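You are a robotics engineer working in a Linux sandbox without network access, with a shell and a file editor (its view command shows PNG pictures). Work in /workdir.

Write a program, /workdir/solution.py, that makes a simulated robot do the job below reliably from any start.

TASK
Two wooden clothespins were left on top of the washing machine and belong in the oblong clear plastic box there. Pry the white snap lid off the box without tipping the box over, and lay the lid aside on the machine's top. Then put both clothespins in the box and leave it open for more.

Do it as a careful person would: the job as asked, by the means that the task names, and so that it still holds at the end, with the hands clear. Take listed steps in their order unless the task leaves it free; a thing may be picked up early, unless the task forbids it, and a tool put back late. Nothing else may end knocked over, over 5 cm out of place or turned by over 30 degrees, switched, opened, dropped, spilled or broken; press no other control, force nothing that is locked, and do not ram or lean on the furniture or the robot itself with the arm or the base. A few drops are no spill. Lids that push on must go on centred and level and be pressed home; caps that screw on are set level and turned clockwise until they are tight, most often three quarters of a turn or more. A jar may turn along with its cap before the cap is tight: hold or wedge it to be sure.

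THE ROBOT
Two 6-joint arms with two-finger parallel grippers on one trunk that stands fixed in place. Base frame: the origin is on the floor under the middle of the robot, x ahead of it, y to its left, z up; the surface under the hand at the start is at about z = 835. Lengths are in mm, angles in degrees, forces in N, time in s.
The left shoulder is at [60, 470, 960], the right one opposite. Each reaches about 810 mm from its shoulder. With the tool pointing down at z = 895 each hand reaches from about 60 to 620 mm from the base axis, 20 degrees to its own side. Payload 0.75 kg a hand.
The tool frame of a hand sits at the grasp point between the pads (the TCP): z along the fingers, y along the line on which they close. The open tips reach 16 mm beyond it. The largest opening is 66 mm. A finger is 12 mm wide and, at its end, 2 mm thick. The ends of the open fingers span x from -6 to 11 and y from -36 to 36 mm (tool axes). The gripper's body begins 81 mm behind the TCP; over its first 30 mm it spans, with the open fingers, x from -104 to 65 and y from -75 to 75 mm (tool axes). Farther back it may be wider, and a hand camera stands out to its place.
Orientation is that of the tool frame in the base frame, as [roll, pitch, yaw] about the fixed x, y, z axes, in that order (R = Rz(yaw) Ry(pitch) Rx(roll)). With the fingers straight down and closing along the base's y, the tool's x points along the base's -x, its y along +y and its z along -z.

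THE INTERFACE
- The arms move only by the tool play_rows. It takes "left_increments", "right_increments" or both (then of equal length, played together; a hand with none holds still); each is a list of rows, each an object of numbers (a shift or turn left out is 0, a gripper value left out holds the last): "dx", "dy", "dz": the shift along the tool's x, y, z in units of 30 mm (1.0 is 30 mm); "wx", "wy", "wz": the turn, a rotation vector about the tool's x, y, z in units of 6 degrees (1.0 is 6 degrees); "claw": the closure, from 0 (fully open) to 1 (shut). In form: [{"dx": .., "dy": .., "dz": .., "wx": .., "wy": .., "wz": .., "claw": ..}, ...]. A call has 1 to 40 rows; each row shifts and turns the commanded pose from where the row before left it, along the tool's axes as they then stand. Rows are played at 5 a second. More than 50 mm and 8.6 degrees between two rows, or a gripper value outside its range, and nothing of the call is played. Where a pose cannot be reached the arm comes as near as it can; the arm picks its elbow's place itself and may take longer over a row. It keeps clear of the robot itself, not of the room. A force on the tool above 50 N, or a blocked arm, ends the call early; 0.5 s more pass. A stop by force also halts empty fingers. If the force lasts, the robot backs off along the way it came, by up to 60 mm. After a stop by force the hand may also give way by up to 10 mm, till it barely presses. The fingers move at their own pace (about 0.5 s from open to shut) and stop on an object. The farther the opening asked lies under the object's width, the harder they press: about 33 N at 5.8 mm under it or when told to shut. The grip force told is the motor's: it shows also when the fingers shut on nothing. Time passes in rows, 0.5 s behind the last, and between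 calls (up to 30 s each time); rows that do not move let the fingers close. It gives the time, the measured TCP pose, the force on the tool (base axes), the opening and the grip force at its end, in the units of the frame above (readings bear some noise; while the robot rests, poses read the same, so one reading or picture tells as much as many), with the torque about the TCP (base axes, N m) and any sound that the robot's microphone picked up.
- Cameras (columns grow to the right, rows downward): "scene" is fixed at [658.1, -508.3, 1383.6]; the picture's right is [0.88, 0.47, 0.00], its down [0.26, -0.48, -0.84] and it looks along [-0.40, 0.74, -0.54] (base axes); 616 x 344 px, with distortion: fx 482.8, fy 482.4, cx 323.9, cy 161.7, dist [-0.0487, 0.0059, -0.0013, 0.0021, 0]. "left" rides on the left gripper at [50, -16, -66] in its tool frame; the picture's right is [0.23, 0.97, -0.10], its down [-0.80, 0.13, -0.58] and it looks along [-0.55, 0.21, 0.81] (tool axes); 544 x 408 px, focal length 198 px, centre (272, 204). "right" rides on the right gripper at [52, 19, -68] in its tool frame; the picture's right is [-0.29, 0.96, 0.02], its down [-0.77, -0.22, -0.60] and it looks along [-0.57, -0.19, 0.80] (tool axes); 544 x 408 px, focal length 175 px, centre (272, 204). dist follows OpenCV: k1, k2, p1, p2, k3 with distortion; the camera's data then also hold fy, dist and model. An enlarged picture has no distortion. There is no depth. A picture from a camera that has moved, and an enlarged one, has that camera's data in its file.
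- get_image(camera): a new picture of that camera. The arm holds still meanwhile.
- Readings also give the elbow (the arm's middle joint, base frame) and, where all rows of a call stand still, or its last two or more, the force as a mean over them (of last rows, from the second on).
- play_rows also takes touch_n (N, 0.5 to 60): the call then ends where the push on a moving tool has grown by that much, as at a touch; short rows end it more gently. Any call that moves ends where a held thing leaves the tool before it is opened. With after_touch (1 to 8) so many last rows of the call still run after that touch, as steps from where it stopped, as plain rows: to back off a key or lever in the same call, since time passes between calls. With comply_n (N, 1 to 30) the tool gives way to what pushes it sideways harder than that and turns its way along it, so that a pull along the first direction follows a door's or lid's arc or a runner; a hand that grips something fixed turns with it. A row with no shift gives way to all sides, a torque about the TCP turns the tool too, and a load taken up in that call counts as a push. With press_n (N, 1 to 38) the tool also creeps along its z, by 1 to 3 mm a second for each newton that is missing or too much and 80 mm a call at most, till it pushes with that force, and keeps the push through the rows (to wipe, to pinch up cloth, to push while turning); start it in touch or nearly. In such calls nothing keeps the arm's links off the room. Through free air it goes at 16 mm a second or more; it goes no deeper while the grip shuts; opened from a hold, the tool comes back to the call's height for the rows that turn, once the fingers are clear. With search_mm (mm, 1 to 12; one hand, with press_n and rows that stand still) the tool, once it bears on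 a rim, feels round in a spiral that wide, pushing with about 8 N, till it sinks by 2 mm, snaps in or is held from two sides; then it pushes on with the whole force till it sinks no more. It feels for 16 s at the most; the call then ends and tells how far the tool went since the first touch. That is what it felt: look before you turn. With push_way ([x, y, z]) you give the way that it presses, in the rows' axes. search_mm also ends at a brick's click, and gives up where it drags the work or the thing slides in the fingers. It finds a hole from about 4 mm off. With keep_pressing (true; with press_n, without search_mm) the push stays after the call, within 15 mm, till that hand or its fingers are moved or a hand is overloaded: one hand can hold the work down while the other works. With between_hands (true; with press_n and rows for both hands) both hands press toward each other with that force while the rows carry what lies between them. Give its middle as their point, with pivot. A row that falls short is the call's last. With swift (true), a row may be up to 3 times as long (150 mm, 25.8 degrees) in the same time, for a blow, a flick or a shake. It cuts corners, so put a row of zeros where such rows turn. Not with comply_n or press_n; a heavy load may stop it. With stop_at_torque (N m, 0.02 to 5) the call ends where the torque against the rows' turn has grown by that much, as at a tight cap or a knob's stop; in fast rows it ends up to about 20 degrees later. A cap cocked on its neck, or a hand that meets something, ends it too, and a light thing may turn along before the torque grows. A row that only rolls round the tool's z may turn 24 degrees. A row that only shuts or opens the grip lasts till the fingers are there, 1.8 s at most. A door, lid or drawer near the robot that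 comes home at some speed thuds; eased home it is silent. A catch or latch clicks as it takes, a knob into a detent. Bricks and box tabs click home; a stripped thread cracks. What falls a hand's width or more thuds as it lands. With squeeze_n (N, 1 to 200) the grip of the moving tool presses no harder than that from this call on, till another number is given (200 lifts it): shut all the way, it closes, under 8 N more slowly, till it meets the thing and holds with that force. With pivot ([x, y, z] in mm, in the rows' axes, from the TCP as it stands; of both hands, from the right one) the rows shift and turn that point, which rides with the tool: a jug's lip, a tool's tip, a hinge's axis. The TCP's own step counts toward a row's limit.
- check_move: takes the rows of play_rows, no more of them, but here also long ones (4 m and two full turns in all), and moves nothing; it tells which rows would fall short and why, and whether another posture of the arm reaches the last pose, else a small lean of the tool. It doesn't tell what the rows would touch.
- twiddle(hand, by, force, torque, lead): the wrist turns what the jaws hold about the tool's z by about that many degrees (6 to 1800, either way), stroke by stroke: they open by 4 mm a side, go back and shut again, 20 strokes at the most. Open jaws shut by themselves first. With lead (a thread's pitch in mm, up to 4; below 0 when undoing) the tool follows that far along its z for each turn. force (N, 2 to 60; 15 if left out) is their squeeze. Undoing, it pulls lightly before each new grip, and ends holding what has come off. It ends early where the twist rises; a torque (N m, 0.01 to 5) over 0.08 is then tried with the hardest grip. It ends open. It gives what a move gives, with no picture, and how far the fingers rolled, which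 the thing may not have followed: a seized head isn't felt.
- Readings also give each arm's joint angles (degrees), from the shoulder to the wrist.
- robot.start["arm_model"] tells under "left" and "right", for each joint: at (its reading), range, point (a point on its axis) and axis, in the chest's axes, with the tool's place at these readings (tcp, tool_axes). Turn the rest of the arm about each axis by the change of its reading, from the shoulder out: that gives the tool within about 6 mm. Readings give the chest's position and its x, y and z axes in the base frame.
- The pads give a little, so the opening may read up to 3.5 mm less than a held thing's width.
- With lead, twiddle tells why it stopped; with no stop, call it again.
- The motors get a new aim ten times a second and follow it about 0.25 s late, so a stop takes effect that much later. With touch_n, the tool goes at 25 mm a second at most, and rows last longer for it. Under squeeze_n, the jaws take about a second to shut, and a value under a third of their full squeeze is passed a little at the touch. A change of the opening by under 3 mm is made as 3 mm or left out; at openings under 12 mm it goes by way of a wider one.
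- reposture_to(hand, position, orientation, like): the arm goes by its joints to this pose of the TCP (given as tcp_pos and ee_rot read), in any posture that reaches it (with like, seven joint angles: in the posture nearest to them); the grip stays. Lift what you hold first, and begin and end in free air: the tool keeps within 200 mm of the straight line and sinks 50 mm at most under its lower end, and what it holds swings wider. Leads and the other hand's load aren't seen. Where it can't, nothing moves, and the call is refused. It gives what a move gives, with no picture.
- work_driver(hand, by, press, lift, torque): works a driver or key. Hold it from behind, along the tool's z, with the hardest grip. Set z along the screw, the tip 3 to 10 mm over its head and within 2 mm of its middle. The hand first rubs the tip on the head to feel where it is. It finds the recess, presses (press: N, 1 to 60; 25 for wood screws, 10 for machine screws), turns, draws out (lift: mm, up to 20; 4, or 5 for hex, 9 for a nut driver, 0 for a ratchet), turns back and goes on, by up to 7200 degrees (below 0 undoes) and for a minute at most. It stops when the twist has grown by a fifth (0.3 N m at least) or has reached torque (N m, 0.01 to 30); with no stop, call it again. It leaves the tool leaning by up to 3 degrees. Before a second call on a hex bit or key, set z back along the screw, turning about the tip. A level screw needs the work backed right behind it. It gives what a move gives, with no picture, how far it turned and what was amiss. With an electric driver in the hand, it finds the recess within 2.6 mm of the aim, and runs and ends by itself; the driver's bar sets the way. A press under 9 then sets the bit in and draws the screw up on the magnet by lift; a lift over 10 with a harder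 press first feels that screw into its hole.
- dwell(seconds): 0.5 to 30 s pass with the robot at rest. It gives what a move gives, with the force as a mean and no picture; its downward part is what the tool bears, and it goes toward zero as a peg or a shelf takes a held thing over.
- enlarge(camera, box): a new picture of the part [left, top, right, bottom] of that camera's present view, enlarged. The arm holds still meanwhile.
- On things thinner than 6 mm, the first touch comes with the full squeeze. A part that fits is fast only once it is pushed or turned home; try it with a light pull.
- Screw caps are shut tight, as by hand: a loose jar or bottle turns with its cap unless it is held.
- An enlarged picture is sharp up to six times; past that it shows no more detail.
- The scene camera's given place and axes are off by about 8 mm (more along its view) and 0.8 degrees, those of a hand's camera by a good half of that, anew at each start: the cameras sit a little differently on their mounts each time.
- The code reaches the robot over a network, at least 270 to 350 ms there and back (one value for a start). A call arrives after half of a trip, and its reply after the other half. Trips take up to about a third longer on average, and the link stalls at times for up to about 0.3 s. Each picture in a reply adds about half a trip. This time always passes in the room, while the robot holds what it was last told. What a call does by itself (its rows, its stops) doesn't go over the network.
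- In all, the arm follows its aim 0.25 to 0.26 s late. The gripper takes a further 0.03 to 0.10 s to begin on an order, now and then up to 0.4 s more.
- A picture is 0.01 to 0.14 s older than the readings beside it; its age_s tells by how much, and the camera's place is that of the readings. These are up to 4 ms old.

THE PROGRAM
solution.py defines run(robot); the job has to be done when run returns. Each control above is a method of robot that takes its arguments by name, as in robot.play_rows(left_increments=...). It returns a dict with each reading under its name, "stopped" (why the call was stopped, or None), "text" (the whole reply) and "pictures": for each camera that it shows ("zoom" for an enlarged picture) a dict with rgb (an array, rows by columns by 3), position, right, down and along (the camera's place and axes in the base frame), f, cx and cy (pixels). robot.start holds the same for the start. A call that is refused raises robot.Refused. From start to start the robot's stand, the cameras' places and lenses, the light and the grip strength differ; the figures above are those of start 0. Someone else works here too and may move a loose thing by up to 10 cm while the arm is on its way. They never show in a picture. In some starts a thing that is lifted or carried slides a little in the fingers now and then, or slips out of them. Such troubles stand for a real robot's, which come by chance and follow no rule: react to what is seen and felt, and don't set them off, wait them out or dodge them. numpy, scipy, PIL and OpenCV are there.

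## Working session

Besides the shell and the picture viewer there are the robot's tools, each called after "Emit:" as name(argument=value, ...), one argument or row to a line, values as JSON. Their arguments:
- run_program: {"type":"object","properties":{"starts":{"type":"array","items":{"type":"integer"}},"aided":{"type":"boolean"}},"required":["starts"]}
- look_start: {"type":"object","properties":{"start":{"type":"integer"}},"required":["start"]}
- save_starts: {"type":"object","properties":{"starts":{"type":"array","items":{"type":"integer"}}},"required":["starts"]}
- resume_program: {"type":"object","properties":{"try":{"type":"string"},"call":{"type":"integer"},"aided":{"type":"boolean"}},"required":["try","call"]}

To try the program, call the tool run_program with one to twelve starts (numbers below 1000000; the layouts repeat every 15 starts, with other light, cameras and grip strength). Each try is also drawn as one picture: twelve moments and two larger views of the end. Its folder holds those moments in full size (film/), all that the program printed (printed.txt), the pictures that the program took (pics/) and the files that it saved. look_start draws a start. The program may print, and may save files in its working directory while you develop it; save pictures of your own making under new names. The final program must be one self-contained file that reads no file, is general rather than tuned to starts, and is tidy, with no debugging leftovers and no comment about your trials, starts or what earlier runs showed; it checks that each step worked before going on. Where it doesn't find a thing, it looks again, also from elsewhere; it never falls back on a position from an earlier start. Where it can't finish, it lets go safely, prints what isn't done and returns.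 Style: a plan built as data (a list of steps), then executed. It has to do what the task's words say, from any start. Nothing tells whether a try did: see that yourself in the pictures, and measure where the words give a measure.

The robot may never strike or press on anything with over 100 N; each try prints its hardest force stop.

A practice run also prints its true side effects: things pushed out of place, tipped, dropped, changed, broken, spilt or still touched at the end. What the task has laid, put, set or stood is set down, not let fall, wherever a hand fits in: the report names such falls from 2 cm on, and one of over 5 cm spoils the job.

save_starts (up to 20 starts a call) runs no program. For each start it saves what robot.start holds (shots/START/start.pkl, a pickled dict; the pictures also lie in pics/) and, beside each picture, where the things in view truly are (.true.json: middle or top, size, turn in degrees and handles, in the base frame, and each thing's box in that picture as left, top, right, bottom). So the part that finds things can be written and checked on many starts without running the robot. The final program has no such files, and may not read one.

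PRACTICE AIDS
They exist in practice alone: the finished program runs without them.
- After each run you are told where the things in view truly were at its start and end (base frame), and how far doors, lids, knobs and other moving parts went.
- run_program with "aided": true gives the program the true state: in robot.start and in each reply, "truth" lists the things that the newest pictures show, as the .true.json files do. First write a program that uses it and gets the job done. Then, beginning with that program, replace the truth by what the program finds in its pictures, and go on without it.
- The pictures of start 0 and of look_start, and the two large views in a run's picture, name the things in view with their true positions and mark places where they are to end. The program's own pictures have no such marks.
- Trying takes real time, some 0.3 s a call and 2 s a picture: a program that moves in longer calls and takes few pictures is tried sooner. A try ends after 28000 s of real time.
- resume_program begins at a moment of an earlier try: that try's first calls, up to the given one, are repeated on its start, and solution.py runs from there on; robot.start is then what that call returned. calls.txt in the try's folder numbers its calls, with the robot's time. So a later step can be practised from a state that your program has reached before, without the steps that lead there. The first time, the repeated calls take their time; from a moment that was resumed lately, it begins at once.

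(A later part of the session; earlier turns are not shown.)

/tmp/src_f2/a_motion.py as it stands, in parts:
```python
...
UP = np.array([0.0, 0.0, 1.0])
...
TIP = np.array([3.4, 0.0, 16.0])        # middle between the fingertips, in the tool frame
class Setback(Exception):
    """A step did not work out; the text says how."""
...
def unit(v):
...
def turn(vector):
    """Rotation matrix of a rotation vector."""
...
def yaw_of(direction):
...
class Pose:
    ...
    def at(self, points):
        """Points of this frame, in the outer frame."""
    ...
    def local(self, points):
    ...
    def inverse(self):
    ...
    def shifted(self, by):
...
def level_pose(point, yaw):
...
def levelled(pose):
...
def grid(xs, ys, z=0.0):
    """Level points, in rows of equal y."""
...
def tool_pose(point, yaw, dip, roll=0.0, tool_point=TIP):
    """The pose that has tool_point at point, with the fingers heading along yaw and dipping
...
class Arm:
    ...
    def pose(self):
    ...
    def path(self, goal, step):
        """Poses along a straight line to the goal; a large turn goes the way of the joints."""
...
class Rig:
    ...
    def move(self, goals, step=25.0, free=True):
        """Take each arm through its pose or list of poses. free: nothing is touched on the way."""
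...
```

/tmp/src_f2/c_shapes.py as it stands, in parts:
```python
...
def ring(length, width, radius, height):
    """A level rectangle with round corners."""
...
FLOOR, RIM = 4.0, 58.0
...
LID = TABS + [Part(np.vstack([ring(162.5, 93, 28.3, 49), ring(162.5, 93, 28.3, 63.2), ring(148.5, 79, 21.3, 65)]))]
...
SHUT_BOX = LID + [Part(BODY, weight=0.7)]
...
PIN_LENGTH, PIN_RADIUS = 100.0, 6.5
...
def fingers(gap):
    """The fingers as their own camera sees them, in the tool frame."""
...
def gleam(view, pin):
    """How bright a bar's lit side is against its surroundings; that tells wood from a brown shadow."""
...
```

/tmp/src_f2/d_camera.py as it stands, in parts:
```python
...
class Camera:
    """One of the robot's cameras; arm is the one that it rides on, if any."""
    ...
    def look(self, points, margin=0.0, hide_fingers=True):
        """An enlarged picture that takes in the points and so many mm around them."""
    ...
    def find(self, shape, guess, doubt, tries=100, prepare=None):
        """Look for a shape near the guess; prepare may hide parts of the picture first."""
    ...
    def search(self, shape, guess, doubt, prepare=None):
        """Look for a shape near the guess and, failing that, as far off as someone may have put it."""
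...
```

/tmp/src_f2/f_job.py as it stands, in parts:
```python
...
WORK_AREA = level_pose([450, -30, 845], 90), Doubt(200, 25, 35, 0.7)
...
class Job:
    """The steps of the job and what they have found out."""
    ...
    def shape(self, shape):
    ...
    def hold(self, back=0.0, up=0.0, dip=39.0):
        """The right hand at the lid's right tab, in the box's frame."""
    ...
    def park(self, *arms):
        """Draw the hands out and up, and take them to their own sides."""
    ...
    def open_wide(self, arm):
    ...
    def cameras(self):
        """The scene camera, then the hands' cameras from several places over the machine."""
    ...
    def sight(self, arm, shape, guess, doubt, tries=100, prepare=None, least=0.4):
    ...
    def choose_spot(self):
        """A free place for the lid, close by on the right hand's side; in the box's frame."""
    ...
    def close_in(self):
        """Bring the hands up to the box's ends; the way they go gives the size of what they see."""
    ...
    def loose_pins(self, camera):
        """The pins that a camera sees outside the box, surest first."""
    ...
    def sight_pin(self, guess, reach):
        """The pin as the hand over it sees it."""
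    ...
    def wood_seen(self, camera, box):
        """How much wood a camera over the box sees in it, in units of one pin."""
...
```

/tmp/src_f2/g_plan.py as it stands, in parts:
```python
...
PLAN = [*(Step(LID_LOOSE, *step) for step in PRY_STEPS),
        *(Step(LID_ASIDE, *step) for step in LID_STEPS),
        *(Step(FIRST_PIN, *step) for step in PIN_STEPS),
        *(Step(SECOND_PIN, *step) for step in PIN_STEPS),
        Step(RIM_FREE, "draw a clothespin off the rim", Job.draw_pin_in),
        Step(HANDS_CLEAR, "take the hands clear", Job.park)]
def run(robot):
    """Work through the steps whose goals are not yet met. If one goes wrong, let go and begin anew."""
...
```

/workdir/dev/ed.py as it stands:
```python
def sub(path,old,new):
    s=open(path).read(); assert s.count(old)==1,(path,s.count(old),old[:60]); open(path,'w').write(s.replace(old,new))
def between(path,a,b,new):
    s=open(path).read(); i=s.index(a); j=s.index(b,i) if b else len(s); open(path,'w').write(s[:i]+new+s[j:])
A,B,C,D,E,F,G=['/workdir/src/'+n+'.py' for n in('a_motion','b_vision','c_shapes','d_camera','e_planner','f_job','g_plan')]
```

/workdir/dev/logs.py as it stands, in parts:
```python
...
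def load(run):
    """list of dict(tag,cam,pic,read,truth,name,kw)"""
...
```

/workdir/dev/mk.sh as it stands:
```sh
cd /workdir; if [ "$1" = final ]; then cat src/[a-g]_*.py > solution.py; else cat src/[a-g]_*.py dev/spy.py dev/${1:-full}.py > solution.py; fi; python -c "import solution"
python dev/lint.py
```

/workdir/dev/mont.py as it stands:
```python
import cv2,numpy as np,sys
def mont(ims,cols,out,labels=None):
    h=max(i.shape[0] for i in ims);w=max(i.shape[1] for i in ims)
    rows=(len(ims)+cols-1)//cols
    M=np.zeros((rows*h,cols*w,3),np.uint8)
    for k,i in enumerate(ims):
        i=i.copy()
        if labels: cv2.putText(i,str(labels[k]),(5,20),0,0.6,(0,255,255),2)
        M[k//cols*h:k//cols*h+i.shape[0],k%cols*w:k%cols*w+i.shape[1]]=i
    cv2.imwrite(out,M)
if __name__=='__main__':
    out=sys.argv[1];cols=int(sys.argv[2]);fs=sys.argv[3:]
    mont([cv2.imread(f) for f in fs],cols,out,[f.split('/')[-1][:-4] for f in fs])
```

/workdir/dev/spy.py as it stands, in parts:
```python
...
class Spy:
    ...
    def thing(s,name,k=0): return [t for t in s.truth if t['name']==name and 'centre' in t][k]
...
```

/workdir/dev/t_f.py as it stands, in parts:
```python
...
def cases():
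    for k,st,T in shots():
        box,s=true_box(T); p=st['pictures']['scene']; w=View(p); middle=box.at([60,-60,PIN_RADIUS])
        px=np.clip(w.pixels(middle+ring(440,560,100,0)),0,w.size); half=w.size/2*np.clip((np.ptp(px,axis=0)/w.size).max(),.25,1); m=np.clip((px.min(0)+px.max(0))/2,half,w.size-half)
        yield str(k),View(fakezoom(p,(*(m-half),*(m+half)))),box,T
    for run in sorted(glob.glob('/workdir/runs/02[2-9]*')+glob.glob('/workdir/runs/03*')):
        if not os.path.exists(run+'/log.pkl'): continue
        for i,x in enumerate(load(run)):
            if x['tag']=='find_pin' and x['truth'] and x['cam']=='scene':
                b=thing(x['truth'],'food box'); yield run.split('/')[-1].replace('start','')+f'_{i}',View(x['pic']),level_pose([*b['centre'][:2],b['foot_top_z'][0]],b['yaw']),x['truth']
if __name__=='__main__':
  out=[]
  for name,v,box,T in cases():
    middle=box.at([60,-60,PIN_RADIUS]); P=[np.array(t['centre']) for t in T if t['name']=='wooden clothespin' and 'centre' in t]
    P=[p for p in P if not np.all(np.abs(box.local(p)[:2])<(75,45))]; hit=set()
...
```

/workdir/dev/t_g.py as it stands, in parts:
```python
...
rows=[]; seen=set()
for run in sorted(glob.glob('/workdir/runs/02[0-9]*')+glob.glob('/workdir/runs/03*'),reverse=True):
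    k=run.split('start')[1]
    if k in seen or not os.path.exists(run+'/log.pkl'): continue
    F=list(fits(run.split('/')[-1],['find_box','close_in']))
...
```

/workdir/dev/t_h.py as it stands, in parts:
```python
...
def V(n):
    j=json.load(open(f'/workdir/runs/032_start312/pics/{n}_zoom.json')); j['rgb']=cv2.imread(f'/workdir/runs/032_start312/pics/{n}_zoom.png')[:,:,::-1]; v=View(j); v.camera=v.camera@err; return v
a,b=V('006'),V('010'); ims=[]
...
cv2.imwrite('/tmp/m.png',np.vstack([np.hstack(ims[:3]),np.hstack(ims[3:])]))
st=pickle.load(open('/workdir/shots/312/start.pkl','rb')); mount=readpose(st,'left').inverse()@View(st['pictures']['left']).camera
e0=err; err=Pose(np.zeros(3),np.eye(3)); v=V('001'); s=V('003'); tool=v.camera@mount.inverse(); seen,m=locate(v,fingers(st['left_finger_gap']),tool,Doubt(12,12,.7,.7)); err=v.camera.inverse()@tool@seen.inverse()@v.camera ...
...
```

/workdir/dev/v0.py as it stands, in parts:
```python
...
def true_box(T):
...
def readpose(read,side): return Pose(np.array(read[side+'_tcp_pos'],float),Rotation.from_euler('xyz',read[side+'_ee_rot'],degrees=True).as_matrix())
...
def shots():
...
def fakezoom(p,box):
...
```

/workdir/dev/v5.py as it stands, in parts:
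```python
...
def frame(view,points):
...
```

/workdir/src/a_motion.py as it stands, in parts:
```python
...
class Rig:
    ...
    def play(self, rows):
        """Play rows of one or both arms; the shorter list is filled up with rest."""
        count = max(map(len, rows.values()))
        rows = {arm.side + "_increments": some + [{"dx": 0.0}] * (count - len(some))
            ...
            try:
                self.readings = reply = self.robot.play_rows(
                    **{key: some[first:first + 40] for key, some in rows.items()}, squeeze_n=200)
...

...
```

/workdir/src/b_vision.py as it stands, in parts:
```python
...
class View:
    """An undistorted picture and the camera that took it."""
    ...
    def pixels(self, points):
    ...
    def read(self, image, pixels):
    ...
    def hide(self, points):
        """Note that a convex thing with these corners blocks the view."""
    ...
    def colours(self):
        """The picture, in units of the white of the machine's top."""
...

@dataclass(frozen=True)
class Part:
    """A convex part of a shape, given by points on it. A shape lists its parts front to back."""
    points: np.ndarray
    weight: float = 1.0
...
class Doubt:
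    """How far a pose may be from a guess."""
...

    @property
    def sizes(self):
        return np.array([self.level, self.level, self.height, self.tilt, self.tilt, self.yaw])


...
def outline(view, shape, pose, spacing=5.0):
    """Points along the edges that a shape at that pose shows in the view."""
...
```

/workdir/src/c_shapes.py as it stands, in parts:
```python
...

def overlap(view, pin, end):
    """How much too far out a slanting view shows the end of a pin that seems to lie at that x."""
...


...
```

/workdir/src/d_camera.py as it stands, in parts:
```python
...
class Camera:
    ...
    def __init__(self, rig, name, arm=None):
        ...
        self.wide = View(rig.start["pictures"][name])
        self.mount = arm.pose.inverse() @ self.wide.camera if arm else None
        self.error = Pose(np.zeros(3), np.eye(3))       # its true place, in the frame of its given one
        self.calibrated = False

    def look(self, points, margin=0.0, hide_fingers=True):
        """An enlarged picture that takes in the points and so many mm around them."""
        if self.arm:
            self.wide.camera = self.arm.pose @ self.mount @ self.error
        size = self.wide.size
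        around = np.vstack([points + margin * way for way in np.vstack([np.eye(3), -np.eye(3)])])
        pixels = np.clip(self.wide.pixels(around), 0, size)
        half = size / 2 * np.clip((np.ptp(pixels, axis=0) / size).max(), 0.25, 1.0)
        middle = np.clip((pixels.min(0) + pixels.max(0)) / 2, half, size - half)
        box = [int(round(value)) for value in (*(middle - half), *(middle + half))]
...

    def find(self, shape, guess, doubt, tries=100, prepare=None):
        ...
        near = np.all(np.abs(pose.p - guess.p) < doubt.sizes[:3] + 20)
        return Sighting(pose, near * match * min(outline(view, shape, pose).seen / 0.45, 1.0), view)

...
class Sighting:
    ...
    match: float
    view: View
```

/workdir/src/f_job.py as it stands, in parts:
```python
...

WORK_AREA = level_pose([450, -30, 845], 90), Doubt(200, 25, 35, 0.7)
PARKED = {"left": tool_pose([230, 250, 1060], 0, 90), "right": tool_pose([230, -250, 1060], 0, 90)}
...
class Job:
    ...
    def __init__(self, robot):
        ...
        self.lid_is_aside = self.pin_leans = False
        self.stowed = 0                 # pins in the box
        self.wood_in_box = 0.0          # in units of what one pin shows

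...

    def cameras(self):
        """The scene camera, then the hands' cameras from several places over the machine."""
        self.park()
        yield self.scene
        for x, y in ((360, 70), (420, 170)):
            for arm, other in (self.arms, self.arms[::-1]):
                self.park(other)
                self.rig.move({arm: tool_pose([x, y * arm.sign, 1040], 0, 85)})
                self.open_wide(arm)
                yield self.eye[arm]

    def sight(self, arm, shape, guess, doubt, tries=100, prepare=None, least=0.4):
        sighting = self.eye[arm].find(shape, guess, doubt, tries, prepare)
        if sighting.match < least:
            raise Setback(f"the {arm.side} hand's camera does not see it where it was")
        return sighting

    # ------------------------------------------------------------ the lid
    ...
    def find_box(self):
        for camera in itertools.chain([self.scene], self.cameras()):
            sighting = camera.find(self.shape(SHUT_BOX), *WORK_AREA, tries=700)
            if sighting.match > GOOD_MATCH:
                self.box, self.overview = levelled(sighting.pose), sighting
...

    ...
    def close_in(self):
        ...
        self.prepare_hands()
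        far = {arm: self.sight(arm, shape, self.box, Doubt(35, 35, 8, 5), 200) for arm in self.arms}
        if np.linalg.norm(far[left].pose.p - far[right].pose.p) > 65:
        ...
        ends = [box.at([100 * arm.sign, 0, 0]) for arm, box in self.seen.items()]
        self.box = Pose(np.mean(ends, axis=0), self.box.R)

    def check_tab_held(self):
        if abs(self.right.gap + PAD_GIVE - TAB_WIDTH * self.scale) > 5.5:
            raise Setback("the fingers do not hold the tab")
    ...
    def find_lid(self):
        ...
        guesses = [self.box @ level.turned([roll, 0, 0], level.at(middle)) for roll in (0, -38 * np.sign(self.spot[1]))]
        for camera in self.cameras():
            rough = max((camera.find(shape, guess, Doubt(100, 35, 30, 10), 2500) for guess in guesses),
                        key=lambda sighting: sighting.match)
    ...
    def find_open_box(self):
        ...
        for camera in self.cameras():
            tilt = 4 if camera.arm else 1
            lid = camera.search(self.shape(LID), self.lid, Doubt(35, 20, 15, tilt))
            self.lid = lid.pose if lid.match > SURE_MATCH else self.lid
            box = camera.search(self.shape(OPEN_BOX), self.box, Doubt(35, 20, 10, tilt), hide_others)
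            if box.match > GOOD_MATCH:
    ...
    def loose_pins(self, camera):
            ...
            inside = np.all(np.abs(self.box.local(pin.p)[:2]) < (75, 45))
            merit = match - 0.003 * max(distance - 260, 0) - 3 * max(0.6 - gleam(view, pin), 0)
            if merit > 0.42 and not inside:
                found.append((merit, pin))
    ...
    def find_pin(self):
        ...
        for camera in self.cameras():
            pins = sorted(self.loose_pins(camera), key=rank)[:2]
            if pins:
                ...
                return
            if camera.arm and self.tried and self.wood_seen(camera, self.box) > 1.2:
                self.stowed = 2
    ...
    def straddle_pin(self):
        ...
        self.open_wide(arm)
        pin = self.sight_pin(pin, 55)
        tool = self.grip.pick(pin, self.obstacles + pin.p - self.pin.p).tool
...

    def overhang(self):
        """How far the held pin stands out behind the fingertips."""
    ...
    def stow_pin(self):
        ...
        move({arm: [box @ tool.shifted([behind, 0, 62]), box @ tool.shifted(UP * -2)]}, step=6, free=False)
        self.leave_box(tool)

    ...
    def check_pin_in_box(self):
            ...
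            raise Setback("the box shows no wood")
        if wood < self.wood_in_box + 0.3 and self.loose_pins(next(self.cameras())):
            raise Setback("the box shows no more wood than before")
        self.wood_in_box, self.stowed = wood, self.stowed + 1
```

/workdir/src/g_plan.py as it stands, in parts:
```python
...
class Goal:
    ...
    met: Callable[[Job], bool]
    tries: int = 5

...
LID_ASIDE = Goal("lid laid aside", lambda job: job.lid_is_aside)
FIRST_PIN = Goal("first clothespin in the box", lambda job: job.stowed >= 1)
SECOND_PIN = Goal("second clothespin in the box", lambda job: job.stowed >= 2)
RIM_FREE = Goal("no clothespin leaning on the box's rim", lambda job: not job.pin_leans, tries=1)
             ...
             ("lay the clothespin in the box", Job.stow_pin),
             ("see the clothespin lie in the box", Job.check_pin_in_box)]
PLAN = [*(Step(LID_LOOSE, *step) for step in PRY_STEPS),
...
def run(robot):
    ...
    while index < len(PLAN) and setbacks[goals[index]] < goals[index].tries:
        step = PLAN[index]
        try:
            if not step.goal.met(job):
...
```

```bash
cd /workdir/dev; python - <<'E'
from ed import *
sub(C,'''def overlap(view, pin, end):''','''def white_around(view, pin):
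    """The share of a bar's surroundings that looks like the machine's top; that tells a pin from a strip of floor."""
    flanks = pin.at(grid(np.arange(-80, 81, 2), np.r_[-44:-11:2, 12:45:2]))
    return view.sample(view.pale * (view.colours.min(2) > 0.4), flanks, unseen=0.6).mean()


def overlap(view, pin, end):''')
sub(D,'''        self.mount = arm.pose.inverse() @ self.wide.camera if arm else None
''','''        self.mount = arm.pose.inverse() @ self.wide.camera if arm else self.wide.camera
        self.tilt = 4.0 if arm else 0.8                 # by how much level things may seem tilted to it
''')
sub(D,'''        if self.arm:
            self.wide.camera = self.arm.pose @ self.mount @ self.error
        size''','''        self.wide.camera = (self.arm.pose @ self.mount if self.arm else self.mount) @ self.error
        size''')
sub(D,'''        if self.arm:
            tool = view.camera @ self.mount.inverse()
            view.camera = view.camera @ self.error
            for finger in fingers(self.arm.gap) if hide_fingers else []:
                view.hide(tool.at(finger.points))
        return view
''','''        for finger in fingers(self.arm.gap) if self.arm and hide_fingers else []:
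            view.hide((view.camera @ self.mount.inverse()).at(finger.points), view.camera @ self.error)
        return view
'''.replace('''        for finger in fingers(self.arm.gap) if self.arm and hide_fingers else []:
            view.hide((view.camera @ self.mount.inverse()).at(finger.points), view.camera @ self.error)
''','''        tool, view.camera = view.camera @ self.mount.inverse(), view.camera @ self.error
        for finger in fingers(self.arm.gap) if self.arm and hide_fingers else []:
            view.hide(tool.at(finger.points))
'''))
sub(D,'''Sighting(pose, near * match * min(outline(view, shape, pose).seen / 0.45, 1.0), view)''','''Sighting(pose, near * match * min(outline(view, shape, pose).seen / 0.45, 1.0), view, self)''')
sub(D,'''    view: View
''','''    view: View
    camera: Camera
''')
sub(D,'''

@dataclass(frozen=True)
class Sighting:''','''
    def realign(self, seen, known):
        """Turn a fixed camera so that a point it has seen comes in line with where that is known to be."""
        rays = unit((self.mount @ self.error).local([seen, known]))
        self.error = self.error @ Pose(np.zeros(3), turn(np.degrees(np.cross(*rays))))


@dataclass(frozen=True)
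class Sighting:''')
sub(F,'''WORK_AREA = level_pose([450, -30, 845], 90), Doubt(200, 25, 35, 0.7)''','''WORK_AREA = level_pose([450, -30, 845], 90)     # the middle of where the box is looked for''')
sub(F,'''        self.stowed = 0                 # pins in the box
''','''        self.retries = 0                # setbacks on the way to the present goal
        self.stowed = 0                 # pins in the box
''')
between(F,'    def cameras(self):','    def sight(self','''    def cameras(self):
        """The scene camera, then the hands' cameras from several places over the machine.
        After every second setback another of them has the first look."""
        posts = [None, *((arm, [x, y * arm.sign, 1040]) for x, y in ((360, 70), (420, 170)) for arm in self.arms)]
        first = self.retries // 2
        for post in posts[first:] + posts[:first]:
            if post is None:
                self.park()
                yield self.scene
            else:
                arm, place = post
                self.park(*(other for other in self.arms if other is not arm))
                self.rig.move({arm: tool_pose(place, 0, 85)})
                self.open_wide(arm)
                yield self.eye[arm]

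''')
sub(F,'''        for camera in itertools.chain([self.scene], self.cameras()):
            sighting = camera.find(self.shape(SHUT_BOX), *WORK_AREA, tries=700)
''','''        for camera in itertools.chain([] if self.retries else [self.scene], self.cameras()):
            sighting = camera.find(self.shape(SHUT_BOX), WORK_AREA, Doubt(200, 25, 35, camera.tilt), tries=700)
''')
sub(F,'Doubt(35, 35, 8, 5), 200)','Doubt(55, 45, 8, 6), 450)')
sub(F,'''        self.box = Pose(np.mean(ends, axis=0), self.box.R)
''','''        self.box = Pose(np.mean(ends, axis=0), self.box.R)
        if self.overview.camera is self.scene:
            self.scene.realign(self.overview.pose.at(UP * RIM), self.box.at(UP * RIM))
''')
sub(F,'''            tilt = 4 if camera.arm else 1
            lid = camera.search(self.shape(LID), self.lid, Doubt(35, 20, 15, tilt))''','''            lid = camera.search(self.shape(LID), self.lid, Doubt(35, 20, 15, camera.tilt))''')
sub(F,'Doubt(35, 20, 10, tilt)','Doubt(35, 20, 10, camera.tilt)')
sub(F,'''            merit = match - 0.003 * max(distance - 260, 0) - 3 * max(0.6 - gleam(view, pin), 0)
''','''            doubts = 0.003 * (distance - 260), 3 * (0.6 - gleam(view, pin)), 2 * (0.8 - white_around(view, pin))
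            merit = match - np.maximum(doubts, 0).sum()
''')
sub(F,'pins = sorted(self.loose_pins(camera), key=rank)[:2]','pins = sorted(self.loose_pins(camera), key=rank)[:2 - self.stowed]')
sub(F,'self.sight_pin(pin, 55)','self.sight_pin(pin, 65)')
sub(F,'''        if wood < self.wood_in_box + 0.3 and self.loose_pins(next(self.cameras())):
            raise Setback("the box shows no more wood than before")
''','''        if wood < self.wood_in_box + 0.3:
            self.park()
            if self.loose_pins(self.scene):
                raise Setback("the box shows no more wood than before")
''')
sub(G,'''        step = PLAN[index]
''','''        step, job.retries = PLAN[index], setbacks[goals[index]]
''')
sub(G,'    tries: int = 5','    tries: int = 6')
sub(G,'job.stowed >= 1)','job.stowed >= 1, tries=8)')
sub(G,'job.stowed >= 2)','job.stowed >= 2, tries=8)')
E
cat > replay.py <<'E'
"""replay logged runs through the present source, with logged fits; compares wood measures for old and new colour test"""
import pickle,glob,os,sys,io,contextlib
for f in sorted(glob.glob('/workdir/src/[a-g]_*.py')): exec(open(f).read())
class End(BaseException): pass
def dec(d):
    d=dict(d); d['pictures']={c:{**p,'rgb':cv2.imdecode(p['rgb'],1)} for c,p in d['pictures'].items()}; return d
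class Fake:
    Refused=KeyError
    def __init__(s,run): s.L=pickle.load(open(run+'/log.pkl','rb')); s.start=s.last=dec(s.L[0][3]); s.i=0
    def play_rows(s,**k):
        if s.i+1>=len(s.L): raise End
        if s.L[s.i+1][0]=='play_rows': s.i+=1; s.last=s.L[s.i][3]
        return s.last
    def enlarge(s,camera,box):
        s.i+=1
        if s.i>=len(s.L) or s.L[s.i][0]!='enlarge' or s.L[s.i][1]['camera']!=camera: raise End
        return dec(s.L[s.i][3])
def locate(view,shape,guess,doubt,tries=100):
    f=R.L[R.i][1].get('fits')
    if not f: raise End
    return Pose(*f[0]['pose']),f[0]['match']
Camera.realign=lambda *a:None
def oldwood(v):
    red,green,blue=v.colours.transpose(2,0,1); warmth,redness=(red-blue)/(red+blue+.1),(red-green)/(red+green+.1)
    return np.clip(np.minimum((warmth-.12)/.14,(redness-.04)/.05),0,1)*(green-blue>.2*(red-blue))
_s=View.sample
def sample(v,image,points,unseen=0.0):
    r=_s(v,image,points,unseen); who=sys._getframe(1).f_code.co_name
    if who in('wood_seen','leave_box','overhang'):
        o=_s(v,oldwood(v),points,unseen)
        g={'wood_seen':lambda a:f'{a.sum()/1300:.2f}','leave_box':lambda a:f'{a.sum(0).min():.0f}','overhang':lambda a:np.argmin([*(a.sum(0)>3),False])}[who]
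        if who!='leave_box' or g(o)+g(r)!='00': OUT.append(f'{who[0]}{g(o)}>{g(r)}')
        KEEP.append((who,R.i,v,points))
    return r
View.sample=sample
_t=trace_pin
def trace_pin(v,p):
    q,n=_t(v,p); f=R.L[R.i][1].get('fits')
    if f: TR.append((*Pose(*f[0]['pose']).local(q.p)[:2],n-f[0]['match'])); return Pose(*f[0]['pose']),f[0]['match']
    return q,n
TR=[]
def replay(r):
    global R,OUT,KEEP
    R=Fake(r); OUT=[]; KEEP=[]
    try:
        with contextlib.redirect_stdout(io.StringIO()): run(R)
    except End: OUT.append(f'END{R.i}/{len(R.L)} {R.L[min(R.i,len(R.L)-1)][2]}')
    return OUT,KEEP
if __name__=='__main__':
    for r in sorted(x for p in sys.argv[1:] for x in glob.glob('/workdir/runs/'+p)):
        if os.path.exists(r+'/log.pkl'): print(r[14:],*replay(r)[0])
    print(np.round(np.percentile(TR,[0,5,50,95,100],axis=0).T,1))
E
time python replay.py '028*' '029*' '033*'
```

```text
028_start113 o22>22 END58/114 find_open_box
028_start114 END51/110 carry_pin
028_start115 o41>42 END56/89 find_open_box
028_start116 o32>33 END57/88 find_open_box
028_start117 o30>30 END48/120 carry_pin
028_start118 o32>32 END68/100 find_open_box
028_start119 o36>36 END56/89 find_open_box
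028_start120 o25>25 END58/90 find_open_box
028_start122 o37>38 END92/135 find_open_box
028_start123 o24>24 END91/124 find_open_box
029_start113 o22>22 END58/90 find_open_box
029_start117 END49/96 carry_pin
029_start119 o37>37 END57/91 find_open_box
029_start124 o26>26 END58/90 find_open_box
029_start125 o28>28 END68/110 find_open_box
029_start127 o26>26 END69/101 find_open_box
033_start302 END39/65 find_pin
033_start304 o30>30 w0.96>0.99 END85/131 straddle_pin
033_start310 o41>41 w0.78>1.03 END115/194 find_open_box
033_start312 END6/147 close_in
033_start313 o28>28 w0.82>1.00 o32>32 w1.45>1.83
[[-1.2 -0.5 -0.   1.   1. ]
 [-0.8 -0.7 -0.4  0.3  0.5]
 [ 0.   0.   1.   2.3  3. ]]
real	1m2.016s
user	1m1.760s
sys	0m0.276s
```

```bash
cd /workdir/dev; cat > t_i.py <<'E'
from fits import *
def oldwood(v):
    red,green,blue=v.colours.transpose(2,0,1); warmth,redness=(red-blue)/(red+blue+.1),(red-green)/(red+green+.1)
    return np.clip(np.minimum((warmth-.12)/.14,(redness-.04)/.05),0,1)*(green-blue>.2*(red-blue))
W={0:[],1:[],2:[]}; ims=[]
for run in sorted(glob.glob('/workdir/runs/02[6-9]*')+glob.glob('/workdir/runs/03*')):
    if not os.path.exists(run+'/log.pkl'): continue
    n=0
    for x in load(run):
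        f=x['kw'].get('fits')
        if x['tag']=='carry_pin' and f: box=Pose(*f[0]['pose']); err=View(x['pic']).camera.inverse()@Pose(*f[0]['camera']); s=f[0]['shape'][0][0][:,0].max()/77.5
        if x['tag']=='check_pin_in_box' and x['cam']!='scene':
            n+=1; v=View(x['pic']); v.camera=v.camera@err
            for fi in fingers(66): v.hide(readpose(x['read'],x['cam']).at(fi.points))
            P=box.at(grid(np.arange(-74,75),np.arange(-38,39),FLOOR+PIN_RADIUS)*s)
            if x['truth']:
                b=thing(x['truth'],'food box'); B=level_pose(b['centre'],b['yaw']); n=sum(np.all(np.abs(B.local(t['centre'])[:2])<(70,38)) for t in x['truth'] if t['name']=='wooden clothespin' and 'centre' in t)
            W[min(n,2)].append((round(float(v.sample(v.wood,P).sum()/1300),2),round(float(v.sample(oldwood(v),P).sum()/1300),2),run[14:].replace('start','')))
for n in W: print(n,*[f'{a}({b}){c if i<2 or i>len(W[n])-4 else ""}' for i,(a,b,c) in enumerate(sorted(W[n]))])
E
python t_i.py
```

```text
0
1 0.81(0.66)028_120 0.87(0.73)029_124 0.87(0.74) 0.87(0.81) 0.89(0.8) 0.9(0.88) 0.91(0.79) 0.92(0.67) 0.92(0.68) 0.92(0.77) 0.93(0.79) 0.93(0.9) 0.94(0.89) 0.94(0.89) 0.94(0.92) 0.95(0.9) 0.96(0.8) 0.96(0.92) 0.96(0.93) 0.96(0.95) 0.97(0.96) 0.97(0.96) 0.99(0.91) 0.99(0.96) 1.0(0.74) 1.0(0.82) 1.0(0.92) 1.01(0.99) 1.02(0.92) 1.03(0.78) 1.03(1.0) 1.04(1.01) 1.08(1.02) 1.1(0.93) 1.11(1.03) 1.12(1.09)029_127 1.13(0.96)030_124 1.19(1.16)030_125
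2 1.07(0.91)028_120 1.08(1.05)027_104 1.09(1.0) 1.14(0.95) 1.16(1.12) 1.2(0.91) 1.2(1.11) 1.21(0.94) 1.22(1.04) 1.27(1.12) 1.28(1.22) 1.29(1.21) 1.3(1.26) 1.32(1.31) 1.38(1.31) 1.39(1.35) 1.51(1.46) 1.55(1.39) 1.57(1.55) 1.69(1.65) 1.8(1.58) 1.81(1.45) 1.82(1.43) 1.83(1.45) 1.84(1.74) 1.86(1.83) 1.89(1.77) 1.96(1.91) 1.98(1.67) 1.99(1.99) 2.01(1.88) 2.02(1.93) 2.08(1.96) 2.09(1.8) 2.12(1.98)029_117 2.13(2.09)029_127 2.13(2.1)028_114
```

```bash
cd /workdir/dev; python - <<'E'
from ed import *
sub(F,'''        for camera in self.cameras():
            pins = sorted(''','''        wood = 0.0
        for camera in self.cameras():
            pins = sorted(''')
between(F,'            if camera.arm and self.tried and self.wood_seen','    @property\n    def obstacles','''            if camera.arm and self.tried:
                wood = max(wood, self.wood_seen(camera, self.box))
        if wood < 1.25:
            raise Setback("no camera shows a clothespin outside the box")
        self.stowed = 2

''')
E
cat > t_j.py <<'E'
from fits import *
run='/workdir/runs/'+sys.argv[1]; side=sys.argv[2]; L=pickle.load(open(run+'/log.pkl','rb'))
for rg in sys.argv[3:]:
  a,b=map(int,rg.split('-'))
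  for i in range(a,b+1):
    n,kw,tag,d=L[i]
    if n=='enlarge':
        for f in kw.get('fits',[]): print(i,'fit',f['pose'][0],round(yaw_of(f['pose'][1][:,0])),f['match'])
    else:
        p=readpose(d,side); print(i,tag[:4],p.at(TIP),'lean',round(np.degrees(np.arcsin(p.R[2,1]))),np.array(d[side+'_ft_force']),d[side+'_finger_gap'])
E
python t_j.py 033_start310 left 97-111 143-155 165-178; cd ../runs/033_start310; python ../../dev/mont.py /tmp/m.png 3 fit25.jpg fit26.jpg fit34.jpg
```

```text
97 stra [567.   -2.2 898. ] lean -26 [ 1.7 -0.8 -7.5] 29.5
98 stra [565.5  -3.7 898.2] lean -26 [ 1.6 -2.5 -8.1] 65.5
99 fit [587.3   3.1 873.3] 15 83
100 stra [566.3  -3.3 900.3] lean -26 [ 14.4 -14.3  -2.6] 29.5
101 stra [569.6  -4.7 892.6] lean -27 [-1.5  2.7  3.8] 29.5
102 stra [569.6  -5.  888.6] lean -27 [ 2.8 -3.2  5.8] 29.5
103 stra [570.   -6.2 883. ] lean -27 [ 3.7 -2.9  7.1] 29.5
104 stra [570.   -5.9 875.5] lean -27 [-2.6  2.5  4.5] 29.5
105 stra [569.7  -5.7 869.9] lean -27 [ 4.1 -3.3  5.2] 29.5
106 stra [570.6  -6.7 868.2] lean -28 [-0.9  2.6  6.7] 29.8
107 stra [572.1  -7.6 867.8] lean -28 [ 2.9 -2.3  9.2] 30.0
108 stra [574.   -9.2 867.2] lean -29 [ 11.9 -13.7  13.2] 30.2
109 stra [574.1  -9.3 867.2] lean -29 [ 11.7 -12.7  11.9] 30.5
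110 pick [573.9 -11.3 872.7] lean -29 [ 7.  -7.1 11.7] 5.2
111 pick [568.7  -5.1 881.8] lean -27 [-6.9  8.5 -5.4] 0.0
143 stra [549.5  -2.8 894.8] lean -32 [ 1.5  0.4 -7.1] 29.5
144 stra [552.   -1.1 882.4] lean -33 [ 4.3 -6.2  3.2] 29.5
145 stra [553.   -1.  881.8] lean -33 [ 2.5 -3.7  5.1] 29.5
146 stra [553.4  -0.9 878.3] lean -33 [ 2.9 -3.1  4.7] 29.5
147 stra [553.6  -0.7 872.5] lean -33 [ 2.  -3.3  6. ] 29.5
148 stra [554.1  -1.4 867.4] lean -33 [ 3.6 -3.4  5.4] 29.8
149 stra [555.2  -2.2 866.9] lean -34 [-1.9  0.6  8.7] 30.0
150 stra [556.2  -3.6 866.5] lean -34 [-1.4  2.1 10.2] 30.2
151 stra [557.4  -4.5 866.2] lean -35 [-0.9  0.6 11.8] 30.5
152 stra [558.   -5.5 866. ] lean -35 [-8.2  9.6 15.9] 30.8
153 stra [559.4  -6.9 865.7] lean -36 [-3.5  2.9 17.2] 31.0
154 stra [559.5  -7.2 865.6] lean -36 [-5.4  6.3 15.4] 31.0
155 pick [556.9  -4.8 850.2] lean -34 [-4.9  7.1 10. ] 0.0
165 stra [596.5  -6.4 897.8] lean -33 [-8.5  8.   2.4] 65.8
166 fit [620.7  12.5 860.7] 26 93
167 stra [596.8  -5.8 895.6] lean -33 [-21.9  23.5  -1.1] 29.8
168 stra [607.6   1.1 881.6] lean -33 [ 3.8 -3.9  4.6] 29.8
169 stra [607.8   0.6 876.5] lean -33 [ 3.2 -3.4  5.3] 29.8
170 stra [607.    1.2 867.4] lean -33 [ 6.9 -7.   4.3] 29.8
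171 stra [606.6   1.8 861.8] lean -33 [-9.1  8.7  3.3] 29.8
172 stra [607.    1.1 858.8] lean -33 [-1.1  1.3  4. ] 29.8
173 stra [607.5   1.2 857.3] lean -33 [ 11.  -14.3  11.7] 30.0
174 stra [607.7   0.9 857.3] lean -34 [  6.1 -10.1  16.1] 30.8
175 stra [607.8   0.5 857.4] lean -34 [-3.1 -1.8 18.5] 31.5
176 stra [608.3   0.  857.3] lean -34 [ 0.6 -4.7 21.6] 31.2
177 stra [608.3   0.  857.4] lean -34 [-7.3  4.  19. ] 31.2
178 pick [610.3  -1.1 856.8] lean -35 [ 4.6 -6.6 11.1] 14.0
```

View /tmp/m.png

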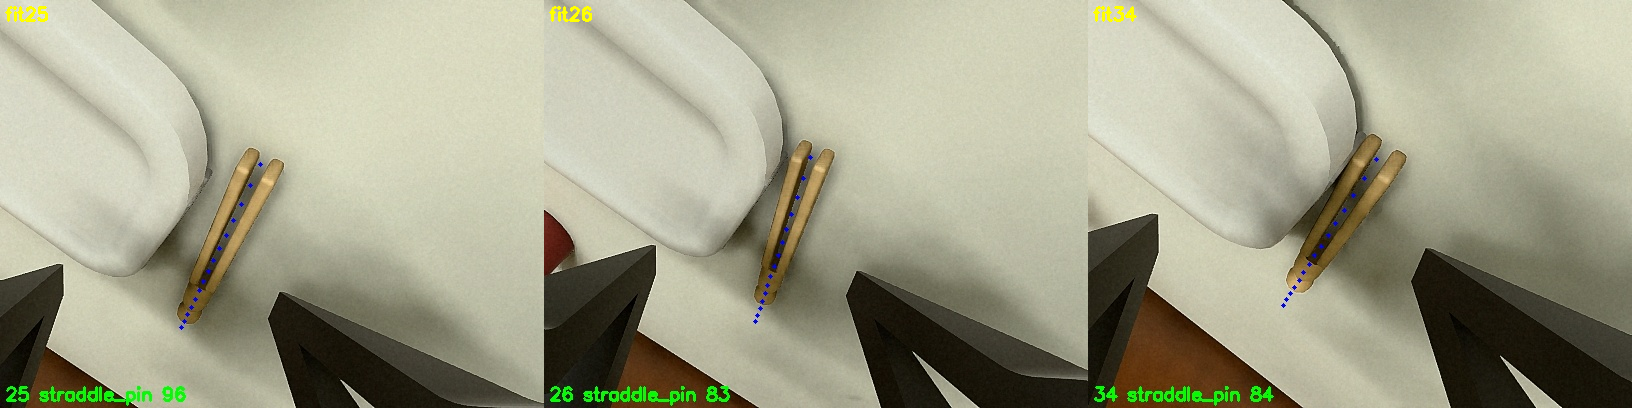

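```bash
cd /workdir/dev; cat > t_k.py <<'E'
import os,sys; os.environ['OMP_NUM_THREADS']='1'
from v0 import shots,true_box,fakezoom,pickle,thing
import glob
for f in sorted(glob.glob('/workdir/src/[a-g]_*.py')): exec(open(f).read())
cv2.setNumThreads(1)
class Fake:
    def __init__(s,st): s.start=st
    def enlarge(s,camera,box): s.pic=fakezoom(s.start['pictures'][camera],box); return {'pictures':{'zoom':s.pic}}
if __name__=='__main__':
  out=[]
  for i,(k,st,T) in enumerate(shots()):
    if i%2!=int(sys.argv[1]): continue
    r=Fake(st); j=Job(r); s=j.scene.find(SHUT_BOX,WORK_AREA,Doubt(200,25,35,.8),tries=700); b,sc=true_box(T)
    out.append(dict(k=k,pose=astuple(s.pose),match=s.match,true=(b.p,b.R),scale=sc,pic=r.pic))
    pickle.dump(out,open(f'/tmp/fb{sys.argv[1]}.pkl','wb'))
E
(python t_k.py 0 & python t_k.py 1; wait) 2>&1 | tail
```

```text
(no output)
```

```bash
cd /workdir/dev; cat > t_l.py <<'E'
from t_k import *
from collections import Counter
O={o['k']:o for i in(0,1) for o in pickle.load(open(f'/tmp/fb{i}.pkl','rb'))}; print(len(O))
m=np.array([o['match'] for o in O.values()]); print(np.round(np.percentile(m,[0,2,10,50]),2).tolist())
C=Counter(); ims=[]
for k,st,T in shots():
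    o=O[k]; p=Pose(*o['pose']); t=Pose(*o['true']); e=p.p-t.p; dy=yaw_of(p.R[:,0])-yaw_of(t.R[:,0])
    if o['match']<.52 or np.abs(e).max()>36 or abs(dy)>5: print(k,round(o['match'],2),np.round(e),round(dy),round(o['scale'],2))
    if o['match']<.45: continue
    j=Job(Fake(st)); v=View(o['pic']); j.box=levelled(p); j.overview=Sighting(p,1,v,j.scene); j.choose_spot(); C[tuple(j.spot[:2].astype(int).tolist())]+=1
    if j.spot[0]>-30 or j.spot[1]>0:
        im=np.ascontiguousarray(v.rgb[:,:,::-1].astype(np.uint8)); im[v.pale<.5]=im[v.pale<.5]*.5+(90,0,90)
        cv2.polylines(im,[v.pixels(p.at(ring(162,93,28,0)+j.spot)).astype(np.int32)],1,(0,255,0),2); im=cv2.resize(im,(308,172)); cv2.putText(im,f'{k} {j.spot[:2]}',(1,12),0,.45,(0,255,0),1); ims.append(im)
print(C.most_common(),len(ims))
ims=ims[:20]
while len(ims)%5: ims.append(ims[0]*0)
cv2.imwrite('/tmp/m.png',np.vstack([np.hstack(ims[i:i+5]) for i in range(0,len(ims),5)]))
E
python t_l.py
```

```text
159
[0.46, 0.5, 0.56, 0.66]
4 0.46 [-3.  0. -7.] -2 0.98
312 0.7 [36. 27. -8.] -2 1.0
5000 0.51 [ -6.  22. -11.] 0 0.98
5014 0.46 [15. 10. -4.] -2 0.98
5019 0.51 [ -2.  11. -12.] 1 1.03
5026 0.52 [-5. -4. -7.] 0 1.0
5029 0.58 [ -1.  37. -27.] 0 0.98
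5076 0.49 [ 27. -37. -22.] -1 0.97
5085 0.6 [-1. 42. 17.] -1 1.05
5115 0.51 [-3. -4. 15.] -1 1.05
567890 0.68 [ -6. -37. -16.] -1 0.98
999999 0.49 [ -2.  47. -51.] 0 1.03
[((-60, -122), 86), ((-40, -122), 28), ((0, -122), 24), ((-20, -122), 14), ((-80, -122), 3), ((-100, -122), 3), ((-140, -122), 1)] 38
```

View /tmp/m.png

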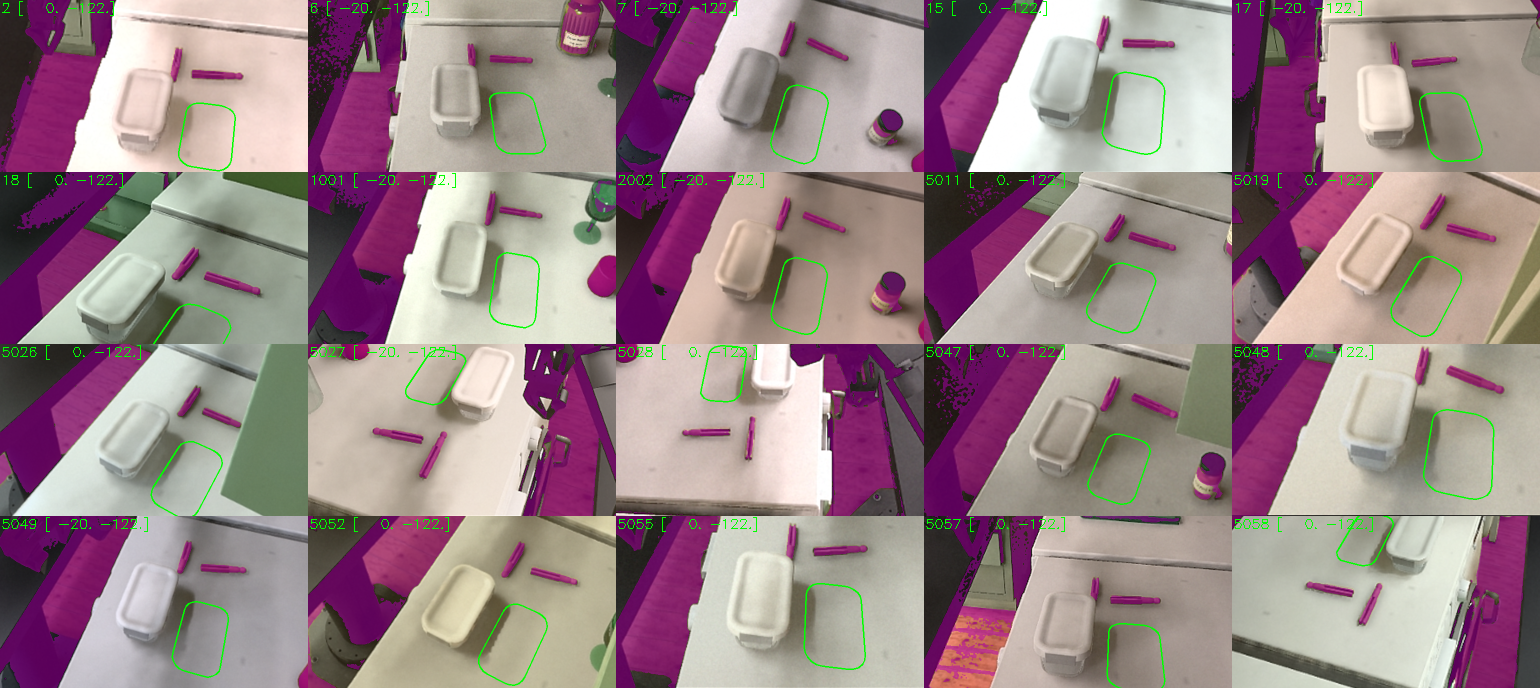

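```bash
cd /workdir/dev; python - <<'E'
from ed import *
between(F,'    def choose_spot(self):','    def close_in(self):','''    def choose_spot(self):
        """A free place for the lid, close by on the right hand's side; in the box's frame."""
        behind = [(x, -122, 0) for x in range(-160, 1, 20)]
        beside = [(-190, y, 0) for y in range(-100, 1, 20)]
        in_front = [(x, 122, 0) for x in range(-120, 1, 40)]
        spots, box = np.array(behind + beside + in_front, float), self.overview.pose
        view = self.overview.camera.look(box.at(spots), margin=110)
        foot = grid(np.arange(-105, 100, 5), np.arange(-65, 66, 5))

        def cost(spot):
            taken = view.sample(1 - view.pale, box.at(foot + spot), unseen=0.04).mean()
            slack = self.right.chain.slack(self.box @ self.hold(up=-35).shifted(spot))
            return 4000 * taken + 5 * max(20 - slack, 0) + np.linalg.norm(spot - (-80, -122, 0))

        self.spot = min(spots, key=cost)

''')
E
sed -i 's/j.choose_spot(); /j.choose_spot(); v=View(j.rig.robot.pic); /; s/if j.spot\[0\]>-30 or j.spot\[1\]>0:/if j.spot[0]!=-80 or j.spot[1]>0 or outline(v,LID,p.shifted(p.R@j.spot-UP*40)).seen<.6:/; s/^    if o\[.match.\]<.52.*$//' t_l.py; python t_l.py
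```

```text
159
[0.46, 0.5, 0.56, 0.66]
[((-80, -122), 149), ((-60, -122), 4), ((-100, -122), 2), ((-40, -122), 2), ((-120, -122), 1), ((-140, -122), 1)] 23
```

View /tmp/m.png

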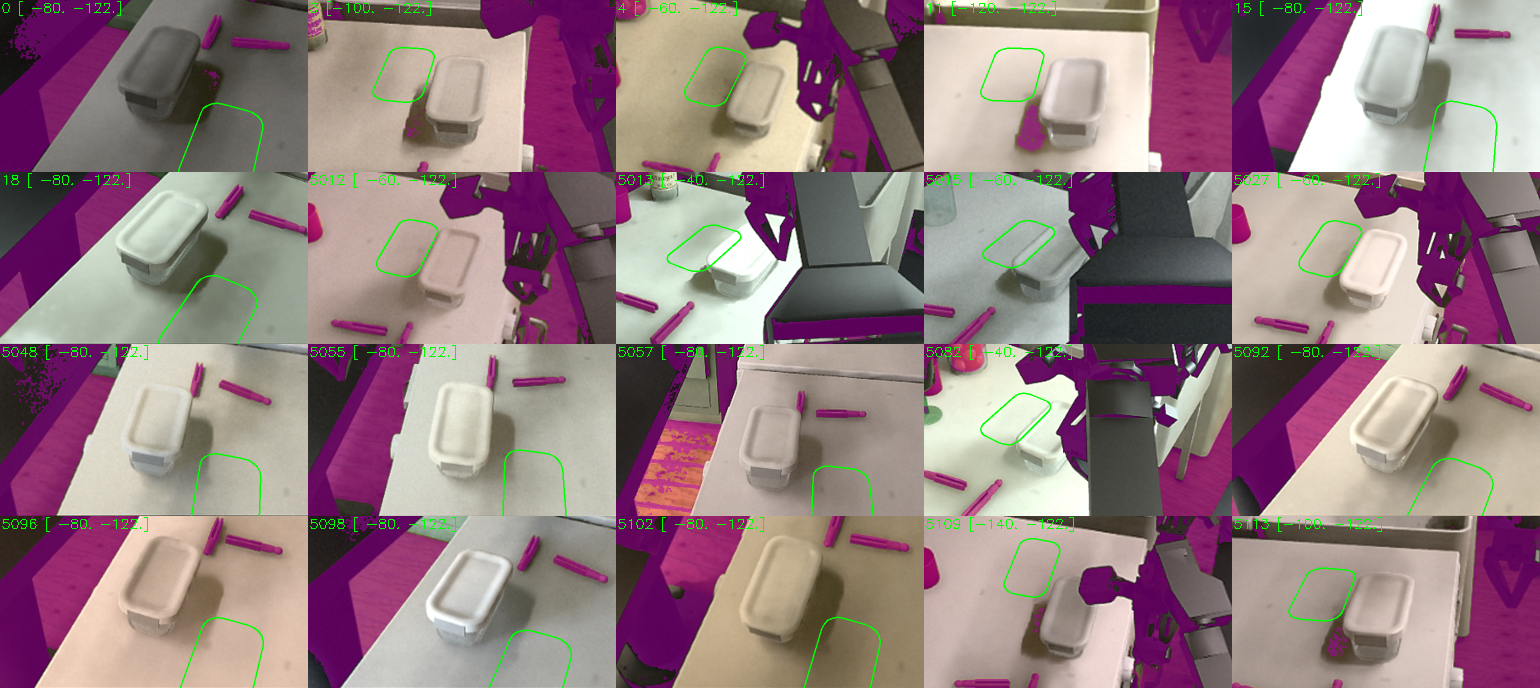

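```bash
cd /workdir/dev; python - <<'E'
from ed import *
sub(F,'for x in range(-160, 1, 20)]','for x in range(-120, 1, 20)]')
E
cd ..; sh dev/mk.sh
```

```text
undefined set() set() unused {'time', 'thing'}
```

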